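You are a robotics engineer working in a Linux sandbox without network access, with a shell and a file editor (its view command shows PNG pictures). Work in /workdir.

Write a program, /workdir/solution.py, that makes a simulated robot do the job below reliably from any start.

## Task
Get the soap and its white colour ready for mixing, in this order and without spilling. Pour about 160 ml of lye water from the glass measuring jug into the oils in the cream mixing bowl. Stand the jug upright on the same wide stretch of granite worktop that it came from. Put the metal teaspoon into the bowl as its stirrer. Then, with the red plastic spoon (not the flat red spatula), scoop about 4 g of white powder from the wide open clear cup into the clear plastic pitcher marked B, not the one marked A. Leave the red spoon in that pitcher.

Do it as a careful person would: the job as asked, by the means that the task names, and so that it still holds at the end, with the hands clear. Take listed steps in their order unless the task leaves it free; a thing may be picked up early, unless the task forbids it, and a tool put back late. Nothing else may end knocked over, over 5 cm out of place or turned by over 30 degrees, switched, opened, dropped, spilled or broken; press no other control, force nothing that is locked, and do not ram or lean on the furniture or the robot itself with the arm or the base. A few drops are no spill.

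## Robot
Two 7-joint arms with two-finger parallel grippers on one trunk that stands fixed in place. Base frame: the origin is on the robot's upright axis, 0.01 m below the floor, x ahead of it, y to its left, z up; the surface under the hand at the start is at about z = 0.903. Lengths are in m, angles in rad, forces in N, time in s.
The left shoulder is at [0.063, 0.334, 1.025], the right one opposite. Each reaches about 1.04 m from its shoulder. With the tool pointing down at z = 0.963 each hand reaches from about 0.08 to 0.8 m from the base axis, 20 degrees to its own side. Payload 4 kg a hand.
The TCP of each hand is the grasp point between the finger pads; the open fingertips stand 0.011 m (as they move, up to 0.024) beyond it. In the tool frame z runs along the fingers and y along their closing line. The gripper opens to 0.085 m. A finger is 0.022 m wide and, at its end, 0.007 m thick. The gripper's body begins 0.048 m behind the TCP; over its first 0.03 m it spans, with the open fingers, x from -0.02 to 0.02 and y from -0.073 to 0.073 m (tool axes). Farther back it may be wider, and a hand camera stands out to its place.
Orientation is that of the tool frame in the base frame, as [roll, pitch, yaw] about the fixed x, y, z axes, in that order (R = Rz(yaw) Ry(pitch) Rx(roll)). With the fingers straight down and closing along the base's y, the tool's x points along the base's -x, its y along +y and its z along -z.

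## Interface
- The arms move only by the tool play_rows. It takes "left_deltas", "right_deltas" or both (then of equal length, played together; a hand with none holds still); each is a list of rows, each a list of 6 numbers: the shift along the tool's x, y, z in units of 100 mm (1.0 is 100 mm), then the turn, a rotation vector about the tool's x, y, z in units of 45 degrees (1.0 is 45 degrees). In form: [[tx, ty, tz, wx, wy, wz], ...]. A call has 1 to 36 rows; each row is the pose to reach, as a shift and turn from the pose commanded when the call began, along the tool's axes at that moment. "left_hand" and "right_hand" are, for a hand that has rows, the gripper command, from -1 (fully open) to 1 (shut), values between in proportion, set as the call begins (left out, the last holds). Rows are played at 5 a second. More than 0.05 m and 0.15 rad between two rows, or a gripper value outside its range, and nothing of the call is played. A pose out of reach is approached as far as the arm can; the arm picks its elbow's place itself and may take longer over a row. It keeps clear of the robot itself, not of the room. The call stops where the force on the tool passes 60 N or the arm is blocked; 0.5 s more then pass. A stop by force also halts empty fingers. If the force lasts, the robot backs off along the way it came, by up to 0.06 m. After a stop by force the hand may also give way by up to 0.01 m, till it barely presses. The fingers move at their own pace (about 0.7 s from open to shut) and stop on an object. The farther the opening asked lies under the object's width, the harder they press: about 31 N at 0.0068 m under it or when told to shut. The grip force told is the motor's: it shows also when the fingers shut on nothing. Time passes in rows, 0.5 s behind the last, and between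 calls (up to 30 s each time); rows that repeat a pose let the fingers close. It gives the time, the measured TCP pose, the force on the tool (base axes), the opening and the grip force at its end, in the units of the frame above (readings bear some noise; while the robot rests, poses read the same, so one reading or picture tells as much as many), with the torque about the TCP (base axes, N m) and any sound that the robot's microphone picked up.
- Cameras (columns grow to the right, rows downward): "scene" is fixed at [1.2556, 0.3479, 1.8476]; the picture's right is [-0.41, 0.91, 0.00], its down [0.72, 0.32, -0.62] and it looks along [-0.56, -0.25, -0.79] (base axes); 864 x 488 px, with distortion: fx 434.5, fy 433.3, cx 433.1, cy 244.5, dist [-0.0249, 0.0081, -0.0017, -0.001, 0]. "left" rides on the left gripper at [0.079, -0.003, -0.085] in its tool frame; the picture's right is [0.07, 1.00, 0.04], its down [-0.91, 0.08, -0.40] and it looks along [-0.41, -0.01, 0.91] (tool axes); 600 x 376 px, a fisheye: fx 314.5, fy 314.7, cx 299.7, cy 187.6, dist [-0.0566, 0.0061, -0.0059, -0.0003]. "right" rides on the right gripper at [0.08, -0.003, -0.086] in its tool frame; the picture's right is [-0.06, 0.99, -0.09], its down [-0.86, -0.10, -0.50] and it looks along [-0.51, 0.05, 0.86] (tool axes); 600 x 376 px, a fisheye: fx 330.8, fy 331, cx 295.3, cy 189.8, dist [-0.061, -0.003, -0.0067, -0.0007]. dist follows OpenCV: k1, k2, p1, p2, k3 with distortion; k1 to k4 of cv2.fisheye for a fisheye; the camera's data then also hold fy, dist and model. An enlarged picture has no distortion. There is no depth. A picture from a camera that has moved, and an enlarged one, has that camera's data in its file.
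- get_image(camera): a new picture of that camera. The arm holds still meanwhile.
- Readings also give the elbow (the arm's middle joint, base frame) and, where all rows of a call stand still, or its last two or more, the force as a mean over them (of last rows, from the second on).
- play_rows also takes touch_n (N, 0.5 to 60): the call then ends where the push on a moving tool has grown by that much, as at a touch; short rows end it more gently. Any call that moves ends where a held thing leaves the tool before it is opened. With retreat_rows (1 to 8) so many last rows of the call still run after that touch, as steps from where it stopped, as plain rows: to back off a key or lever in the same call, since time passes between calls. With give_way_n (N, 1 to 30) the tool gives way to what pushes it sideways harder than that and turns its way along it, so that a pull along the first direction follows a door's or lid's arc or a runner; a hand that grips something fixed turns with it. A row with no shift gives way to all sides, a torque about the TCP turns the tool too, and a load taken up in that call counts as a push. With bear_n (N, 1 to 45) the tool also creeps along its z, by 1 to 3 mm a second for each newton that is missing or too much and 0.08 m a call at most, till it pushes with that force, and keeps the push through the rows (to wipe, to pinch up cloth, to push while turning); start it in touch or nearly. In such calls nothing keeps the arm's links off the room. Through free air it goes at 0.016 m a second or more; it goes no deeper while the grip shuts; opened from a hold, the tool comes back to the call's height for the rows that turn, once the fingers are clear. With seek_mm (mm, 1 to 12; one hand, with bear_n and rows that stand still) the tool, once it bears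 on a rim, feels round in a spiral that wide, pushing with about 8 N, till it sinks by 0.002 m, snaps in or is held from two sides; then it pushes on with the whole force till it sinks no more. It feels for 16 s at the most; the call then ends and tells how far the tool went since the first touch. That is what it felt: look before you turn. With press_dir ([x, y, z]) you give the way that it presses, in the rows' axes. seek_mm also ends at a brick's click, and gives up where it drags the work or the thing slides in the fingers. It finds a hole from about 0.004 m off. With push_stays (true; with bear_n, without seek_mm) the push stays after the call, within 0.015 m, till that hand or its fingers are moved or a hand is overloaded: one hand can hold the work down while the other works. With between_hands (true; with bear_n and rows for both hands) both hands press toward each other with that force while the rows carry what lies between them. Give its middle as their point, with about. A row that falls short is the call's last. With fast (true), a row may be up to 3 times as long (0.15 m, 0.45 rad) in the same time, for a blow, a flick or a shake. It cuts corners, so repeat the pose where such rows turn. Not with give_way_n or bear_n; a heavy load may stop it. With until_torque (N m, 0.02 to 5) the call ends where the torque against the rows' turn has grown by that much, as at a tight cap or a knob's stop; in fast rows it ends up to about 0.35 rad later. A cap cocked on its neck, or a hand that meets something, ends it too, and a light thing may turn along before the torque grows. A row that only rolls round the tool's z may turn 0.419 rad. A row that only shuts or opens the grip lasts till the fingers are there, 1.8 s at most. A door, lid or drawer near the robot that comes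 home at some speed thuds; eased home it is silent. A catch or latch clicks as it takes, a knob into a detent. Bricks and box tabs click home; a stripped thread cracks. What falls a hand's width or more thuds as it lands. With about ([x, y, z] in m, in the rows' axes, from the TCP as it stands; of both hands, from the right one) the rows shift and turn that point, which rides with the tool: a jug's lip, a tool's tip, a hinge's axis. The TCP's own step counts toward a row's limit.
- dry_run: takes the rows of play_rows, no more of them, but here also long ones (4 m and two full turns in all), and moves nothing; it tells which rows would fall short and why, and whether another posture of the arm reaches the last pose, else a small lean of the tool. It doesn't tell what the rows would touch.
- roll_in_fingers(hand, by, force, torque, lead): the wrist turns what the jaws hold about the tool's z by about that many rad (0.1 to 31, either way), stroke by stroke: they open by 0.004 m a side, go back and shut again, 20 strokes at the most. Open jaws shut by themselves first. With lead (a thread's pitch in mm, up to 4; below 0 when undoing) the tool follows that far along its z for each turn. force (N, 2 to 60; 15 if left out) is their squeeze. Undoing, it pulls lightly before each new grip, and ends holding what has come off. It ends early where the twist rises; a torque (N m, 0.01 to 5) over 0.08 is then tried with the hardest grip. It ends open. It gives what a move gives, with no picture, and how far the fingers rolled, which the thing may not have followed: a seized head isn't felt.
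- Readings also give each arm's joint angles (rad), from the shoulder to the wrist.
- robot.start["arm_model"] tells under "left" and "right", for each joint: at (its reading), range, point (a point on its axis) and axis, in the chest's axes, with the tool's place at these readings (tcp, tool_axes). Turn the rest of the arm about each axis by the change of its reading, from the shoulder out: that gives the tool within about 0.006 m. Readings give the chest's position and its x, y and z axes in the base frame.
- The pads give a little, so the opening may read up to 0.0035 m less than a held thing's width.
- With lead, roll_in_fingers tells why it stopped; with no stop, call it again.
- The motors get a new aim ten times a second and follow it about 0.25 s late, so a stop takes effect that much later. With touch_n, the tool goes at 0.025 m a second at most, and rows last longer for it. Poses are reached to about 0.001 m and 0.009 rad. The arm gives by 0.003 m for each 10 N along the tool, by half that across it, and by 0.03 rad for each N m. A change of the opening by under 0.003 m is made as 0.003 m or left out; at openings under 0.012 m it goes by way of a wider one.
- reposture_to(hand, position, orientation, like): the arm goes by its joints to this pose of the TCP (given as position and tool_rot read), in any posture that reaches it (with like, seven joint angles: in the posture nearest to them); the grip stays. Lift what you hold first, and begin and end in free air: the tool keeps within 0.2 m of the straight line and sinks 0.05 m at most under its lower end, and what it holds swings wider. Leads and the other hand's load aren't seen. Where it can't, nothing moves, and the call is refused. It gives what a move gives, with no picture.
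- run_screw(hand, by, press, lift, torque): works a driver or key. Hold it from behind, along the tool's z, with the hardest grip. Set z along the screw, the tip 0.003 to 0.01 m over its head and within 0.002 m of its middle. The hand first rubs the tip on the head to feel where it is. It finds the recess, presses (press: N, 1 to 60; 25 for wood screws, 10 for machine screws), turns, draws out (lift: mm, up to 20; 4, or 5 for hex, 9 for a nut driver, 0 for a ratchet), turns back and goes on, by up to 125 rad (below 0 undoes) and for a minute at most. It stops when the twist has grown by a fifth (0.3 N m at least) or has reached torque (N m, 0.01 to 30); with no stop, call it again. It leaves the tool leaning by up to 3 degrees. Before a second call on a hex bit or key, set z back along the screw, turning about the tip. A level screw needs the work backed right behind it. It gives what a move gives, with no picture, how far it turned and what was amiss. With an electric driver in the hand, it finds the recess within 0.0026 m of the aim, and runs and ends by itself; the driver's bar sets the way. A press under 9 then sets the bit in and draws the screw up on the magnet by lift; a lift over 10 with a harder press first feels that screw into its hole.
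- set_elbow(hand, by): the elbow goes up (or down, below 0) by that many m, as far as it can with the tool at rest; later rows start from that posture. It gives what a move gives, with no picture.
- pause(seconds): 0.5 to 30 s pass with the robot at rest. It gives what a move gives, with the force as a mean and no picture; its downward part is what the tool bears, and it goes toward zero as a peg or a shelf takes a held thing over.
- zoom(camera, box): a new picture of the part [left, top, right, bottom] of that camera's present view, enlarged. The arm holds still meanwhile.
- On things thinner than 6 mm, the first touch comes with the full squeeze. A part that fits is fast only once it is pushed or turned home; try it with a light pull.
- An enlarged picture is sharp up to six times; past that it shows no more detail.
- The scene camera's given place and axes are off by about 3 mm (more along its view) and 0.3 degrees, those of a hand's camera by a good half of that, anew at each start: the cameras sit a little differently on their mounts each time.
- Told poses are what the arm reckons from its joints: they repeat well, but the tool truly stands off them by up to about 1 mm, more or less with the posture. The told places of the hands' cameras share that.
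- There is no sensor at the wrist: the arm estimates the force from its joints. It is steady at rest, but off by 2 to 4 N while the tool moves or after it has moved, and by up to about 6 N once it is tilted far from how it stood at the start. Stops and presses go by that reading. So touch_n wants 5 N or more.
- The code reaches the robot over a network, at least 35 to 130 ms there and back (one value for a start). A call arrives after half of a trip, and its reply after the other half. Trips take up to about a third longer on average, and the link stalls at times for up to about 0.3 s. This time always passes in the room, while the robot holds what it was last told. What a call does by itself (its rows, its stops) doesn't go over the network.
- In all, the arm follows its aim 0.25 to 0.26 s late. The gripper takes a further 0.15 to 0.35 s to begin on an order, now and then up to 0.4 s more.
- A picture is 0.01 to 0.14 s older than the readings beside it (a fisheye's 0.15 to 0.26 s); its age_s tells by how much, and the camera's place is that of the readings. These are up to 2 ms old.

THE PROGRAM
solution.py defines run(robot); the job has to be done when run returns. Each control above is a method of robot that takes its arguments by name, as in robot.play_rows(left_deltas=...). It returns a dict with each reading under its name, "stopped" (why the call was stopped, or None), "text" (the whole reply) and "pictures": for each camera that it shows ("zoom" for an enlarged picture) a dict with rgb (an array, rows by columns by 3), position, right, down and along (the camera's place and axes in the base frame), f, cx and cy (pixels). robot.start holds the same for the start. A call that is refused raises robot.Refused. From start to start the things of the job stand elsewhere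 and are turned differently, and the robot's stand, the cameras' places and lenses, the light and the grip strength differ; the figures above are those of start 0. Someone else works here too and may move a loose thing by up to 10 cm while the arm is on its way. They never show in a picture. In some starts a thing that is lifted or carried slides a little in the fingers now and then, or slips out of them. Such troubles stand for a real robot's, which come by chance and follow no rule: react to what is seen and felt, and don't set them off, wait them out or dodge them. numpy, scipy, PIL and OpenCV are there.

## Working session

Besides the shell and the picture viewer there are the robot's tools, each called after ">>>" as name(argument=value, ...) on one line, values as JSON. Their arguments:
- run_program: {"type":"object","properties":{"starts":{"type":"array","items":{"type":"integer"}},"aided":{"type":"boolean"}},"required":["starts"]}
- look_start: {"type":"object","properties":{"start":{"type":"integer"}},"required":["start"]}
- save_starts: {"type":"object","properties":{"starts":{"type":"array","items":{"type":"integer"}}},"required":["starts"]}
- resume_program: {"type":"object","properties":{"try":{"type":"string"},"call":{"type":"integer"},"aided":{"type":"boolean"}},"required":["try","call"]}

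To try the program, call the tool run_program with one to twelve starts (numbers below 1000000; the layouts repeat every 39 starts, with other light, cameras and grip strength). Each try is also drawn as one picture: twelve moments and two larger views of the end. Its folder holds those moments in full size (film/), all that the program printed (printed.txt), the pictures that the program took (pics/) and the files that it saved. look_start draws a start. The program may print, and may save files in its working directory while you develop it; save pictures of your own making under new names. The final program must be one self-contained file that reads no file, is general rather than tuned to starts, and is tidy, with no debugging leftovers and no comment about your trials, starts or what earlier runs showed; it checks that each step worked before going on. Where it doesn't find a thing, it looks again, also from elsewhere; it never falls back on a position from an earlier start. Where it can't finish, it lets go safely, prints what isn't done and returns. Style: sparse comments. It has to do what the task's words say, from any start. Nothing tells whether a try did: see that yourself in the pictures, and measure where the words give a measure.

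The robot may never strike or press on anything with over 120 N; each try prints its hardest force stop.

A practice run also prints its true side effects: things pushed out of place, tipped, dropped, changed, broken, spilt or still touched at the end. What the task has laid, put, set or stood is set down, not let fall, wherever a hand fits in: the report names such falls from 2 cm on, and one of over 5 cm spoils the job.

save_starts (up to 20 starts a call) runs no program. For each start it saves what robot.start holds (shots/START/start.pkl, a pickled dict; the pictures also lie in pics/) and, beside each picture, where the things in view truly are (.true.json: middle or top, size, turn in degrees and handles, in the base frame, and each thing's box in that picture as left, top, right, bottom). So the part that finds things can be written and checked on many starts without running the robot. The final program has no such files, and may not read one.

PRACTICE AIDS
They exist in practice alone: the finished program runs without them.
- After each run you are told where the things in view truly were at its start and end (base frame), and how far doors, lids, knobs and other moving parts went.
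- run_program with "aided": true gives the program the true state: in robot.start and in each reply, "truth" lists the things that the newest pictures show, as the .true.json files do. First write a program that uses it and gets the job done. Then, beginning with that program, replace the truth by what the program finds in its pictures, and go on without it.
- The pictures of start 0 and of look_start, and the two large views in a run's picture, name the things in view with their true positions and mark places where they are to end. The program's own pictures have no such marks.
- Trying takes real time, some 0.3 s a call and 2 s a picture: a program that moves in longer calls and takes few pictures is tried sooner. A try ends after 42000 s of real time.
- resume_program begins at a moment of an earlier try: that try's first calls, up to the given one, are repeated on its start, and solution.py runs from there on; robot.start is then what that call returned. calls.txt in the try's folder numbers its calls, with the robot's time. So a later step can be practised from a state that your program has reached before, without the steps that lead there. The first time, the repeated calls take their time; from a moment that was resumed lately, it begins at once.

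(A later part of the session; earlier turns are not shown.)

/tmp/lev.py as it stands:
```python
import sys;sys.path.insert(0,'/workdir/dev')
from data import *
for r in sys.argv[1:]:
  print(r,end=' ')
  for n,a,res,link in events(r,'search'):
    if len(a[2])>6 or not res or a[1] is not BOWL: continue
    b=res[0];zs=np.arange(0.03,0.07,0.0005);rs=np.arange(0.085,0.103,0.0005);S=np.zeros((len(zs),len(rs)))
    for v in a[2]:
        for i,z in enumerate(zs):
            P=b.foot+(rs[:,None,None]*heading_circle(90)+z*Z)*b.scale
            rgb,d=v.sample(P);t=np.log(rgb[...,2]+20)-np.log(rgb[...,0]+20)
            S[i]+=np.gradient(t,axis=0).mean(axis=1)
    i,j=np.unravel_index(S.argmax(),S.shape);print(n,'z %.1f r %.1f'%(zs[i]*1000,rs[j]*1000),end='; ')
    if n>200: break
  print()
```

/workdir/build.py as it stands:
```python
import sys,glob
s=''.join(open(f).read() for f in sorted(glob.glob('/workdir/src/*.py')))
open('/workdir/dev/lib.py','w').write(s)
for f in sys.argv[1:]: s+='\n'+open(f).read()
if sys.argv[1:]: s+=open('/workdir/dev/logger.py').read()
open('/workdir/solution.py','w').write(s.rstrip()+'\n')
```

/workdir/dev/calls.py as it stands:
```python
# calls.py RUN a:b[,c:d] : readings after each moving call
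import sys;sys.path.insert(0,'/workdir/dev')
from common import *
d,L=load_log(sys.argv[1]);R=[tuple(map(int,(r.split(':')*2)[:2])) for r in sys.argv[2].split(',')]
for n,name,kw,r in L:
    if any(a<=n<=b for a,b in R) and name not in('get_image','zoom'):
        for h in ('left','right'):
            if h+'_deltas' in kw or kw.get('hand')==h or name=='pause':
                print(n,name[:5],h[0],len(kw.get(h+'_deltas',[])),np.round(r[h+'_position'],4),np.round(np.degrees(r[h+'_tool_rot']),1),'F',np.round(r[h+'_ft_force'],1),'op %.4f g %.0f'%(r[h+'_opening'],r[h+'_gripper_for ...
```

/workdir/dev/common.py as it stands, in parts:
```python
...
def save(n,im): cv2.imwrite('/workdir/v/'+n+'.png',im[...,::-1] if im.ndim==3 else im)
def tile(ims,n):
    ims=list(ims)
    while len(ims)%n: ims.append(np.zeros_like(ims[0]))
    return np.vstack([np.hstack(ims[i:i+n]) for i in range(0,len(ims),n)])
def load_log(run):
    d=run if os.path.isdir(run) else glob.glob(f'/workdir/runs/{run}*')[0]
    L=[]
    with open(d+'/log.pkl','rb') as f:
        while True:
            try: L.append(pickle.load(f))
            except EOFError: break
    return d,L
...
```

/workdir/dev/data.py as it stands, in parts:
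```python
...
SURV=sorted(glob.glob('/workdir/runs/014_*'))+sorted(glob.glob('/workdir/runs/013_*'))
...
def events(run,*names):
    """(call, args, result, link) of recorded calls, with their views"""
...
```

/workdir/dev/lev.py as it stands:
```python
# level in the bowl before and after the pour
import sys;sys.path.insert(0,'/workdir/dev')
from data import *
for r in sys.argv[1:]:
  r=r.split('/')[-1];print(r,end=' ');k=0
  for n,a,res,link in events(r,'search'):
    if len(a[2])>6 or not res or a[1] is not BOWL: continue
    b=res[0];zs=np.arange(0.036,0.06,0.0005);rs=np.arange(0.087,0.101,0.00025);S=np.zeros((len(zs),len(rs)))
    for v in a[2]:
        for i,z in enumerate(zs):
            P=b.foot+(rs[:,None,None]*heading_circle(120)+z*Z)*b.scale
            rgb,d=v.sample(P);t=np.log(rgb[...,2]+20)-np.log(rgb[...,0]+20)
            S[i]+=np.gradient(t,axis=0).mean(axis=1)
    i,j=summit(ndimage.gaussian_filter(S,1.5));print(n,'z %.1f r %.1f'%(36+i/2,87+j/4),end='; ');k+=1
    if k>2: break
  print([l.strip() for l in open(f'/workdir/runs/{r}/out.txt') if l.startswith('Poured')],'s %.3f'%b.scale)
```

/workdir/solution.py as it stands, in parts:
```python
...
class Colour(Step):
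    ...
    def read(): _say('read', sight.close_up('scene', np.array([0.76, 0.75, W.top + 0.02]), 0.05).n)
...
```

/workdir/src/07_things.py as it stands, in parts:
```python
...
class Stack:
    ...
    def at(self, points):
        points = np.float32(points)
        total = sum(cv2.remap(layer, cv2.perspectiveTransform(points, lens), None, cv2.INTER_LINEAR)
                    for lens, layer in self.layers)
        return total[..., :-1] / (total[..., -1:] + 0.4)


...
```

>>> run_program(starts=[104,143,182,221], aided=true)

```text
start 104: the program ran to its end; ended at 258 s after 143 calls; force stops 0; side effects: pitcher was pushed out of place; spoon is still touched; picture: runs/040_start104/film.png
truly, at the start (base frame, m): glass measuring jug middle [0.287, -0.375, 0.939], turned 73.0 degrees; mixing bowl middle [0.553, -0.001, 0.947], turned -176.0 degrees; teaspoon middle [0.282, 0.191, 0.894], turned -49.0 degrees; plastic spoon middle [0.237, -0.218, 0.889], turned 8.0 degrees; clear powder cup middle [0.364, 0.047, 0.925], turned 16.0 degrees; plastic pitcher middle [0.513, 0.214, 0.955], turned -73.0 degrees; tub lid middle [0.54, -0.271, 0.993], turned -122.0 degrees; shea butter tub middle [0.54, -0.271, 0.942], turned -122.0 degrees; blue mica pouch middle [0.7, 0.2, 0.987], turned -75.0 degrees
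truly, at the end (base frame, m): glass measuring jug middle [0.287, -0.375, 0.939], turned 73.0 degrees; mixing bowl middle [0.553, -0.001, 0.947], turned -176.0 degrees; teaspoon middle [0.282, 0.191, 0.894], turned -49.0 degrees; plastic spoon middle [0.773, 0.75, 1.114], turned 4.0 degrees; clear powder cup middle [0.364, 0.047, 0.925], turned 16.0 degrees; plastic pitcher middle [0.83, 0.743, 0.973], turned 41.0 degrees; kitchen scale tare button middle [0.751, 0.692, 0.905], slid to -0.0 (shut 0.0, open 0.002); hob power key middle [0.665, 0.735, 0.892], slid to -0.0 (shut 0.0, open 0.001); front right zone key middle [0.662, 0.778, 0.892], slid to -0.0 (shut 0.0, open 0.001); back right zone key middle [0.659, 0.817, 0.892], slid to -0.0 (shut 0.0, open 0.001); front left zone key middle [0.656, 0.856, 0.892], slid to -0.0 (shut 0.0, open 0.001); kitchen scale middle [0.831, 0.751, 0.896], turned -86.0 degrees; back left zone key middle [0.653, 0.895, 0.892], slid to -0.0 (shut 0.0, open 0.001); hob minus key middle [0.65, 0.944, 0.892], slid to -0.0 (shut 0.0, open 0.001); plastic pitcher middle [0.403, 0.771, 0.96], turned -141.0 degrees; silicone spatula middle [0.524, 0.654, 0.897], turned -156.0 degrees
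truly, parts that move: hob power key slides from 0 (shut) to 1 (open) mm: -0 at the start, -0 to -0 on the way, -0 at the end; washing-up liquid pump slides from 0 (shut) to 13 (open) mm: -0 at the start, -0 to -0 on the way, -0 at the end; kitchen scale tare button slides from 0 (shut) to 2 (open) mm: -0 at the start, -0 to -0 on the way, -0 at the end; front right zone key slides from 0 (shut) to 1 (open) mm: -0 at the start, -0 to -0 on the way, -0 at the end; back right zone key slides from 0 (shut) to 1 (open) mm: -0 at the start, -0 to -0 on the way, -0 at the end; front left zone key slides from 0 (shut) to 1 (open) mm: -0 at the start, -0 to -0 on the way, -0 at the end; back left zone key slides from 0 (shut) to 1 (open) mm: -0 at the start, -0 to -0 on the way, -0 at the end; hob minus key slides from 0 (shut) to 1 (open) mm: -0 at the start, -0 to -0 on the way, -0 at the end
real 406 s | [3.8, 4.6]

start 143: the program ran to its end; ended at 334 s after 179 calls; force stops 0; side effects: pitcher was pushed out of place; spoon is still touched; picture: runs/040_start143/film.png
truly, at the start (base frame, m): glass measuring jug middle [0.287, -0.375, 0.939], turned 73.0 degrees; mixing bowl middle [0.553, -0.001, 0.947], turned -176.0 degrees; teaspoon middle [0.282, 0.191, 0.894], turned -49.0 degrees; plastic spoon middle [0.237, -0.218, 0.889], turned 8.0 degrees; clear powder cup middle [0.364, 0.047, 0.925], turned 16.0 degrees; plastic pitcher middle [0.513, 0.214, 0.955], turned -73.0 degrees; tub lid middle [0.54, -0.271, 0.993], turned -122.0 degrees; shea butter tub middle [0.54, -0.271, 0.942], turned -122.0 degrees; blue mica pouch middle [0.7, 0.2, 0.987], turned -75.0 degrees
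truly, at the end (base frame, m): glass measuring jug middle [0.287, -0.375, 0.939], turned 73.0 degrees; mixing bowl middle [0.553, -0.001, 0.947], turned -176.0 degrees; teaspoon middle [0.282, 0.191, 0.894], turned -49.0 degrees; plastic spoon middle [0.782, 0.746, 1.11], turned 3.0 degrees; clear powder cup middle [0.363, 0.042, 0.925], turned 16.0 degrees; plastic pitcher middle [0.827, 0.74, 0.973], turned 40.0 degrees; kitchen scale tare button middle [0.751, 0.692, 0.905], slid to -0.0 (shut 0.0, open 0.002); hob power key middle [0.665, 0.735, 0.892], slid to -0.0 (shut 0.0, open 0.001); front right zone key middle [0.662, 0.778, 0.892], slid to -0.0 (shut 0.0, open 0.001); back right zone key middle [0.659, 0.817, 0.892], slid to -0.0 (shut 0.0, open 0.001); kitchen scale middle [0.831, 0.751, 0.896], turned -86.0 degrees; front left zone key middle [0.656, 0.856, 0.892], slid to -0.0 (shut 0.0, open 0.001); back left zone key middle [0.653, 0.895, 0.892], slid to -0.0 (shut 0.0, open 0.001); hob minus key middle [0.65, 0.944, 0.892], slid to -0.0 (shut 0.0, open 0.001); silicone spatula middle [0.524, 0.654, 0.897], turned -156.0 degrees; plastic pitcher middle [0.403, 0.771, 0.96], turned -141.0 degrees
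truly, parts that move: hob power key slides from 0 (shut) to 1 (open) mm: -0 at the start, -0 to -0 on the way, -0 at the end; washing-up liquid pump slides from 0 (shut) to 13 (open) mm: -0 at the start, -0 to -0 on the way, -0 at the end; kitchen scale tare button slides from 0 (shut) to 2 (open) mm: -0 at the start, -0 to -0 on the way, -0 at the end; front right zone key slides from 0 (shut) to 1 (open) mm: -0 at the start, -0 to -0 on the way, -0 at the end; back right zone key slides from 0 (shut) to 1 (open) mm: -0 at the start, -0 to -0 on the way, -0 at the end; front left zone key slides from 0 (shut) to 1 (open) mm: -0 at the start, -0 to -0 on the way, -0 at the end; back left zone key slides from 0 (shut) to 1 (open) mm: -0 at the start, -0 to -0 on the way, -0 at the end; hob minus key slides from 0 (shut) to 1 (open) mm: -0 at the start, -0 to -0 on the way, -0 at the end
real 544 s | [4.1, 3.9]

start 182: the program ran to its end; ended at 166 s after 76 calls; force stops 0; side effects: pitcher was pushed out of place; spoon is still touched; picture: runs/040_start182/film.png
truly, at the start (base frame, m): glass measuring jug middle [0.287, -0.375, 0.939], turned 73.0 degrees; mixing bowl middle [0.553, -0.001, 0.947], turned -176.0 degrees; teaspoon middle [0.282, 0.191, 0.894], turned -49.0 degrees; plastic spoon middle [0.237, -0.218, 0.889], turned 8.0 degrees; clear powder cup middle [0.364, 0.047, 0.925], turned 16.0 degrees; plastic pitcher middle [0.513, 0.214, 0.955], turned -73.0 degrees; tub lid middle [0.54, -0.271, 0.993], turned -122.0 degrees; shea butter tub middle [0.54, -0.271, 0.942], turned -122.0 degrees; blue mica pouch middle [0.7, 0.2, 0.987], turned -75.0 degrees
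truly, at the end (base frame, m): glass measuring jug middle [0.287, -0.375, 0.939], turned 73.0 degrees; mixing bowl middle [0.553, -0.001, 0.947], turned -176.0 degrees; teaspoon middle [0.282, 0.191, 0.894], turned -49.0 degrees; plastic spoon middle [0.36, 0.117, 1.056], turned -64.0 degrees; clear powder cup middle [0.364, 0.048, 0.925], turned 16.0 degrees; plastic pitcher middle [0.831, 0.743, 0.973], turned 40.0 degrees; wooden soap mould middle [0.574, 0.404, 0.931], turned -175.0 degrees; blue mica pouch middle [0.7, 0.2, 0.987], turned -75.0 degrees; tub lid middle [0.54, -0.271, 0.993], turned -122.0 degrees
truly, parts that move: hob power key slides from 0 (shut) to 1 (open) mm: -0 at the start, -0 to -0 on the way, -0 at the end; washing-up liquid pump slides from 0 (shut) to 13 (open) mm: -0 at the start, -0 to -0 on the way, -0 at the end; kitchen scale tare button slides from 0 (shut) to 2 (open) mm: -0 at the start, -0 to -0 on the way, -0 at the end; front right zone key slides from 0 (shut) to 1 (open) mm: -0 at the start, -0 to -0 on the way, -0 at the end; back right zone key slides from 0 (shut) to 1 (open) mm: -0 at the start, -0 to -0 on the way, -0 at the end; front left zone key slides from 0 (shut) to 1 (open) mm: -0 at the start, -0 to -0 on the way, -0 at the end; back left zone key slides from 0 (shut) to 1 (open) mm: -0 at the start, -0 to -0 on the way, -0 at the end; hob minus key slides from 0 (shut) to 1 (open) mm: -0 at the start, -0 to -0 on the way, -0 at the end
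real 233 s | <run_path>.Trouble: the left arm fell short

start 221: the program ran to its end; ended at 40 s after 11 calls; force stops 0; side effects: pitcher was pushed out of place; pitcher is still touched; picture: runs/040_start221/film.png
truly, at the start (base frame, m): glass measuring jug middle [0.287, -0.375, 0.939], turned 73.0 degrees; mixing bowl middle [0.553, -0.001, 0.947], turned -176.0 degrees; teaspoon middle [0.282, 0.191, 0.894], turned -49.0 degrees; plastic spoon middle [0.237, -0.217, 0.889], turned 8.0 degrees; clear powder cup middle [0.364, 0.048, 0.925], turned 16.0 degrees; plastic pitcher middle [0.513, 0.215, 0.955], turned -73.0 degrees; tub lid middle [0.541, -0.271, 0.993], turned -122.0 degrees; shea butter tub middle [0.541, -0.271, 0.942], turned -122.0 degrees; wooden soap mould middle [0.573, 0.404, 0.931], turned -175.0 degrees; blue mica pouch middle [0.7, 0.2, 0.987], turned -75.0 degrees
truly, at the end (base frame, m): glass measuring jug middle [0.287, -0.375, 0.939], turned 73.0 degrees; mixing bowl middle [0.553, -0.001, 0.947], turned -176.0 degrees; teaspoon middle [0.282, 0.191, 0.894], turned -49.0 degrees; plastic spoon middle [0.237, -0.217, 0.889], turned 8.0 degrees; clear powder cup middle [0.364, 0.048, 0.925], turned 16.0 degrees; plastic pitcher middle [0.83, 0.742, 0.978], turned 40.0 degrees; kitchen scale tare button middle [0.751, 0.692, 0.905], slid to -0.0 (shut 0.0, open 0.002); kitchen scale middle [0.83, 0.752, 0.896], turned -86.0 degrees; front right zone key middle [0.661, 0.779, 0.892], slid to -0.0 (shut 0.0, open 0.001); back right zone key middle [0.659, 0.817, 0.892], slid to -0.0 (shut 0.0, open 0.001); front left zone key middle [0.656, 0.856, 0.892], slid to -0.0 (shut 0.0, open 0.001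); back left zone key middle [0.653, 0.895, 0.892], slid to -0.0 (shut 0.0, open 0.001); silicone spatula middle [0.524, 0.654, 0.897], turned -156.0 degrees; infrared thermometer middle [0.808, 0.994, 0.901], turned -176.0 degrees; wooden soap mould middle [0.573, 0.404, 0.931], turned -175.0 degrees; clear cup lid middle [0.8, 0.344, 0.893], turned 144.0 degrees
truly, parts that move: hob power key slides from 0 (shut) to 1 (open) mm: -0 at the start, -0 to -0 on the way, -0 at the end; washing-up liquid pump slides from 0 (shut) to 13 (open) mm: -0 at the start, -0 to -0 on the way, -0 at the end; kitchen scale tare button slides from 0 (shut) to 2 (open) mm: -0 at the start, -0 to -0 on the way, -0 at the end; front right zone key slides from 0 (shut) to 1 (open) mm: -0 at the start, -0 to -0 on the way, -0 at the end; back right zone key slides from 0 (shut) to 1 (open) mm: -0 at the start, -0 to -0 on the way, -0 at the end; front left zone key slides from 0 (shut) to 1 (open) mm: -0 at the start, -0 to -0 on the way, -0 at the end; back left zone key slides from 0 (shut) to 1 (open) mm: -0 at the start, -0 to -0 on the way, -0 at the end
real 37 s | <run_path>.Trouble: the left arm fell short
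```

```bash
cd /workdir && export OPENBLAS_NUM_THREADS=1 && tail -22 runs/040_start182/out.txt | cut -c1-170; python3 dev/calls.py 040_start182 73:76 | cut -c1-300; grep -h "powder_on\|read" runs/040_start104/out.txt runs/040_start143/out.txt | awk '{printf "%s %s; ",$3,$4}'; python3 - <<'E'
import sys;sys.path.insert(0,'/workdir/dev')
from data import *
d,L=load_log('040_start182');print();print(L[-1][3]['text'][:900])
ims=[]
for run in ('040_start104','040_start143'):
    link=next(events(run))
    for n in [int(l.split()[-1]) for l in open(f'/workdir/runs/{run}/out.txt') if ' read ' in l]:
        ims.append(cv2.resize(link.at(n).parts[0][2].rgb,(300,200),interpolation=cv2.INTER_AREA))
save('a',tile(ims,3))
E
```

```text
  #56 t125 choose look at the red spoon: merit 0.97 share 1.0 right (0.1s)
  #64 t131 in_hand red spoon score 0.68 d [-0.3 -0.2  0.2] mm w [-0.3  0.  -0.4] deg (0.1s)
  #64 t131 powder_on 4.11 (0.3s)
  #70 t139 in_hand red spoon score 0.73 d [-0.7 -4.7 -1. ] mm w [ -1.    0.2 -13.5] deg (0.1s)
Traceback (most recent call last):
  File "solution.py", line 1909, in run
    try: _run(_R)
         ~~~~^^^^
  File "solution.py", line 1874, in run
    if st.grams < st.AMOUNT - 0.45: st.spoonful(arm)
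                                    ~~~~~~~~~~~^^^^^
  File "solution.py", line 1693, in spoonful
    arm.carry(plan.turn, step=0.02, ease=True)
    ~~~~~~~~~^^^^^^^^^^^^^^^^^^^^^^^^^^^^^^^^^
  File "solution.py", line 951, in carry
    self.move([pose @ self.grasp for pose in poses], **options)
    ~~~~~~~~~^^^^^^^^^^^^^^^^^^^^^^^^^^^^^^^^^^^^^^^^^^^^^^^^^^
  File "solution.py", line 945, in move
    stopped = self.follow(poses, **options)
  File "solution.py", line 941, in follow
    raise Trouble(f"the {self.side} arm fell short")
<run_path>.Trouble: the left arm fell short
73 play_ l 25 [0.3334 0.1823 1.0215] [115.1  -9.   17.6] F [ 3.  -3.  -3.5] op 0.0040 g 49  
74 play_ l 22 [0.3585 0.1391 1.0873] [-166.9   24.1  114.3] F [-1.1 -0.3 -2.1] op 0.0040 g 48  
75 play_ l 21 [0.3373 0.1494 1.0791] [139.9 -12.8  12.8] F [-0.2 -1.3 -3.5] op 0.0040 g 49  
76 play_ l 2 [0.335  0.1717 1.1168] [135.1 -12.4  14.1] F [ 0.8 -3.3 -5.8] op 0.0040 g 48  
read 14; powder_on 3.25; powder_on 0.53; read 108; powder_on 4.56; read 142; read 13; powder_on 4.11; read 75; powder_on 3.26; powder_on 1.36; powder_on 0.62; read 176; 
time: 166.4
left_position: [0.335, 0.1717, 1.1168]
left_tool_rot: [2.358, -0.216, 0.246]
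left_ft_force: [0.8, -3.3, -5.8]
left_moment: [-0.08, 0.07, 0.28]
left_opening: 0.004
left_gripper_force: 48.3
left_joint angles: [-0.848, -0.312, -0.408, 2.161, -0.951, 1.389, 0.546]
left_elbow: [-0.0308, 0.2349, 1.424]
right_position: [0.2393, -0.3773, 1.2821]
right_tool_rot: [-2.78, -0.345, -0.428]
right_ft_force: [-0.2, -0.2, 0.7]
right_moment: [-0.17, -0.06, -0.02]
right_opening: 0.0852
right_gripper_force: 0.1
right_joint angles: [-0.328, -0.464, 0.281, 1.511, -0.297, 1.792, 0.126]
right_elbow: [-0.1183, -0.275, 1.402]
left joints allow a turn about the tool's z of: [2.618, -4.014]
chest position: [-0.0001, 0.0002, 1.0246]
chest axes: [[1.0, 0.0, 0.0], [0.0, 1.0, 0.0], [0.0, 0.0, 1.0]]Traceback (most recent call last):
  File "<stdin>", line 8, in <module>
IndexError: list index out of range
```

View /workdir/v/a.png

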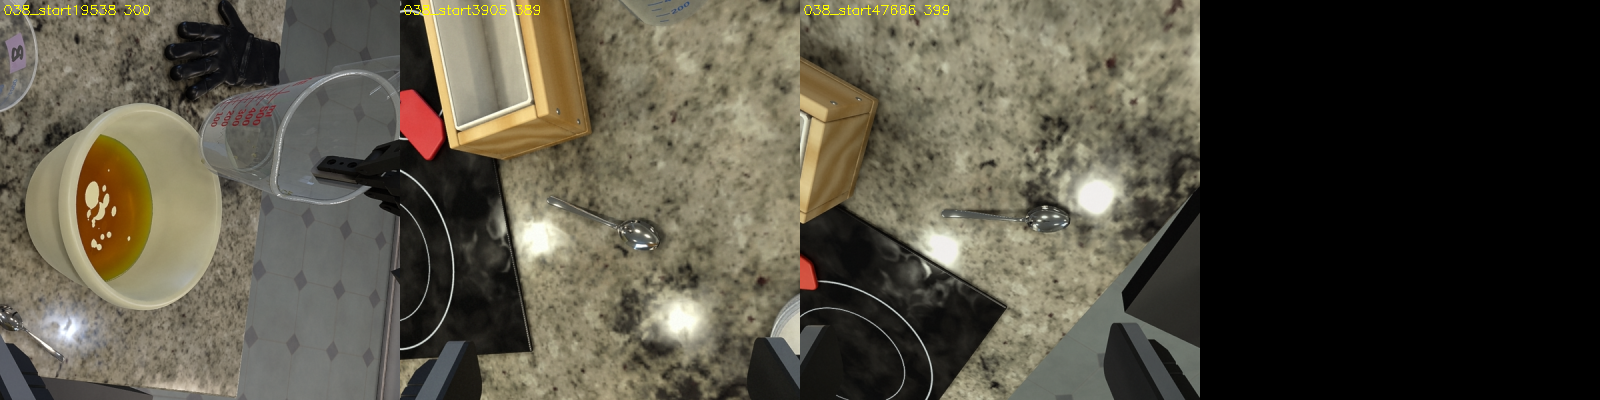

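```bash
cd /workdir && export OPENBLAS_NUM_THREADS=1 && python3 - <<'E'
import sys;sys.path.insert(0,'/workdir/dev')
from data import *
ims=[]
for run in ('040_start104','040_start143'):
    link=next(events(run))
    for n in [int(l.split()[-1]) for l in open(f'/workdir/runs/{run}/out.txt') if ' read ' in l]:
        v=link.at(n);ims.append(cv2.resize(v.parts[0][2].rgb if v.parts else v.whole.rgb,(300,200),interpolation=cv2.INTER_AREA))
save('a',tile(ims,3))
E
```

```text
(no output)
```

View /workdir/v/a.png

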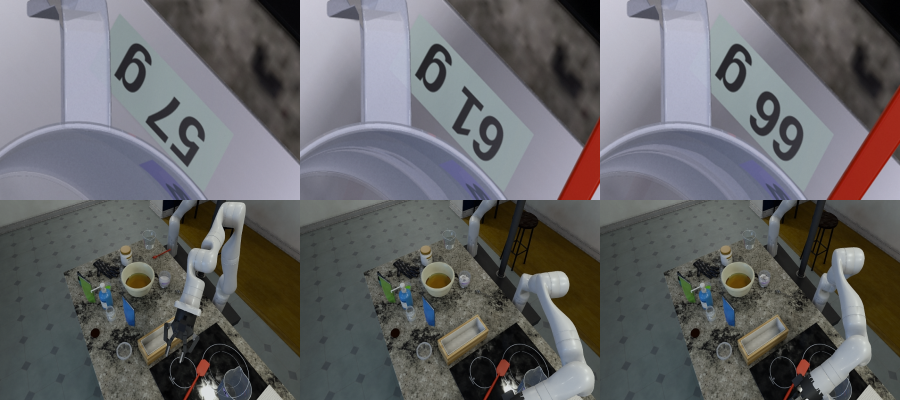

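```bash
cd /workdir && export OPENBLAS_NUM_THREADS=1; python3 - <<'E'
import sys;sys.path.insert(0,'/workdir/dev')
from data import *
for r in SURV:
    d,L=load_log(os.path.basename(r));T={}
    for n,name,kw,rep in L:
        for t in rep.get('truth',[]): T.setdefault(t['name'],t)
    k=T.get('kitchen scale')
    if k:
        dist=min(np.hypot(k['centre'][0]-0.063,k['centre'][1]-y) for y in (0.334,-0.334))
        if dist<0.98: print(r[-8:],k['centre'],k['yaw'],'%.2f'%dist,'jug',T['glass measuring jug']['centre'][:2],'bowl',T['mixing bowl']['centre'][:2])
E
sed -i 's/if k>2: break/if k>int(os.environ.get("K",2)): break/' dev/lev.py; K=5 python3 dev/lev.py runs/038_*
```

```text
038_start19538 160 z 45.4 r 93.5; 284 z 49.0 r 94.2; 394 z 51.9 r 95.0; 452 z 51.8 r 94.9; ['Poured about 162 ml.', 'Poured about 231 ml.'] s 0.999
038_start3905 144 z 45.6 r 93.7; 266 z 49.2 r 94.3; 375 z 51.9 r 95.2; 435 z 51.6 r 95.3; ['Poured about 151 ml.', 'Poured about 233 ml.'] s 0.994
038_start47666 149 z 45.0 r 94.0; 274 z 49.2 r 94.5; 385 z 51.6 r 95.3; 443 z 51.8 r 95.1; ['Poured about 166 ml.', 'Poured about 240 ml.'] s 1.019
```

```bash
cd /workdir && export OPENBLAS_NUM_THREADS=1 && python3 build.py exp/trace.py && wc -l solution.py && python3 -c "import ast;ast.parse(open('solution.py').read());print('ok')" && python3 -c "
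for l in [13,15,17,20,21,22,24,25,26,27,28,29]:
    print(l, 39*(1500+l*7)+l)
"
```

```text
1865 solution.py
ok
13 62062
15 62610
17 63158
20 63980
21 64254
22 64528
24 65076
25 65350
26 65624
27 65898
28 66172
29 66446
```

>>> run_program(starts=[62062,62610,63158,63980,64254,64528,65076,65350,65624,65898,66172,66446])

```text
start 62062: the simulator could not run this start; take another

start 62610: the simulator could not run this start; take another

start 63158: the simulator could not run this start; take another

start 63980: the simulator could not run this start; take another

start 64254: the simulator could not run this start; take another

start 64528: the simulator could not run this start; take another

start 65076: the simulator could not run this start; take another

start 65350: the simulator could not run this start; take another

start 65624: the program ran to its end; ended at 461 s after 317 calls; force stops 0; side effects: none; picture: runs/041_start65624/film.png
truly, at the start (base frame, m): glass measuring jug middle [0.287, -0.375, 0.939], turned 73.0 degrees; mixing bowl middle [0.553, -0.001, 0.947], turned -176.0 degrees; teaspoon middle [0.282, 0.191, 0.894], turned -49.0 degrees; plastic spoon middle [0.237, -0.217, 0.889], turned 8.0 degrees; clear powder cup middle [0.364, 0.048, 0.925], turned 16.0 degrees; plastic pitcher middle [0.513, 0.215, 0.955], turned -73.0 degrees; tub lid middle [0.541, -0.271, 0.993], turned -122.0 degrees; shea butter tub middle [0.541, -0.271, 0.942], turned -122.0 degrees; blue mica pouch middle [0.7, 0.2, 0.987], turned -75.0 degrees
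truly, at the end (base frame, m): glass measuring jug middle [0.287, -0.375, 0.939], turned 73.0 degrees; mixing bowl middle [0.553, -0.001, 0.947], turned -176.0 degrees; granite worktop top [0.587, -0.028, 0.887], turned -176.0 degrees; teaspoon middle [0.282, 0.191, 0.894], turned -49.0 degrees; plastic spoon middle [0.237, -0.217, 0.889], turned 8.0 degrees; clear powder cup middle [0.364, 0.048, 0.925], turned 16.0 degrees; plastic pitcher middle [0.513, 0.215, 0.955], turned -73.0 degrees; tub lid middle [0.541, -0.271, 0.993], turned -122.0 degrees
truly, parts that move: washing-up liquid pump slides from 0 (shut) to 13 (open) mm: -0 at the start, -0 to -0 on the way, -0 at the end
real 863 s | Not done: scoop 4 g of white powder into pitcher B and leave the red spoon in it.

start 65898: the simulator could not run this start; take another

start 66172: the simulator could not run this start; take another

start 66446: the simulator could not run this start; take another
```

```bash
cd /workdir && ls runs | tail -15 && ls runs/041_start65624 && cat runs/041_start65624/printed.txt | cut -c1-300 | tail -60
```

```text
040_start143
040_start182
040_start221
041_start62062
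041_start62610
041_start63158
041_start63980
041_start64254
041_start64528
041_start65076
041_start65350
041_start65624
041_start65898
041_start66172
041_start66446
calls.txt
events.pkl
film
film.png
heights79.npy
log.pkl
out.txt
pics
printed.txt
solution.py
times.txt
real 863 s | Not done: scoop 4 g of white powder into pitcher B and leave the red spoon in it.
```

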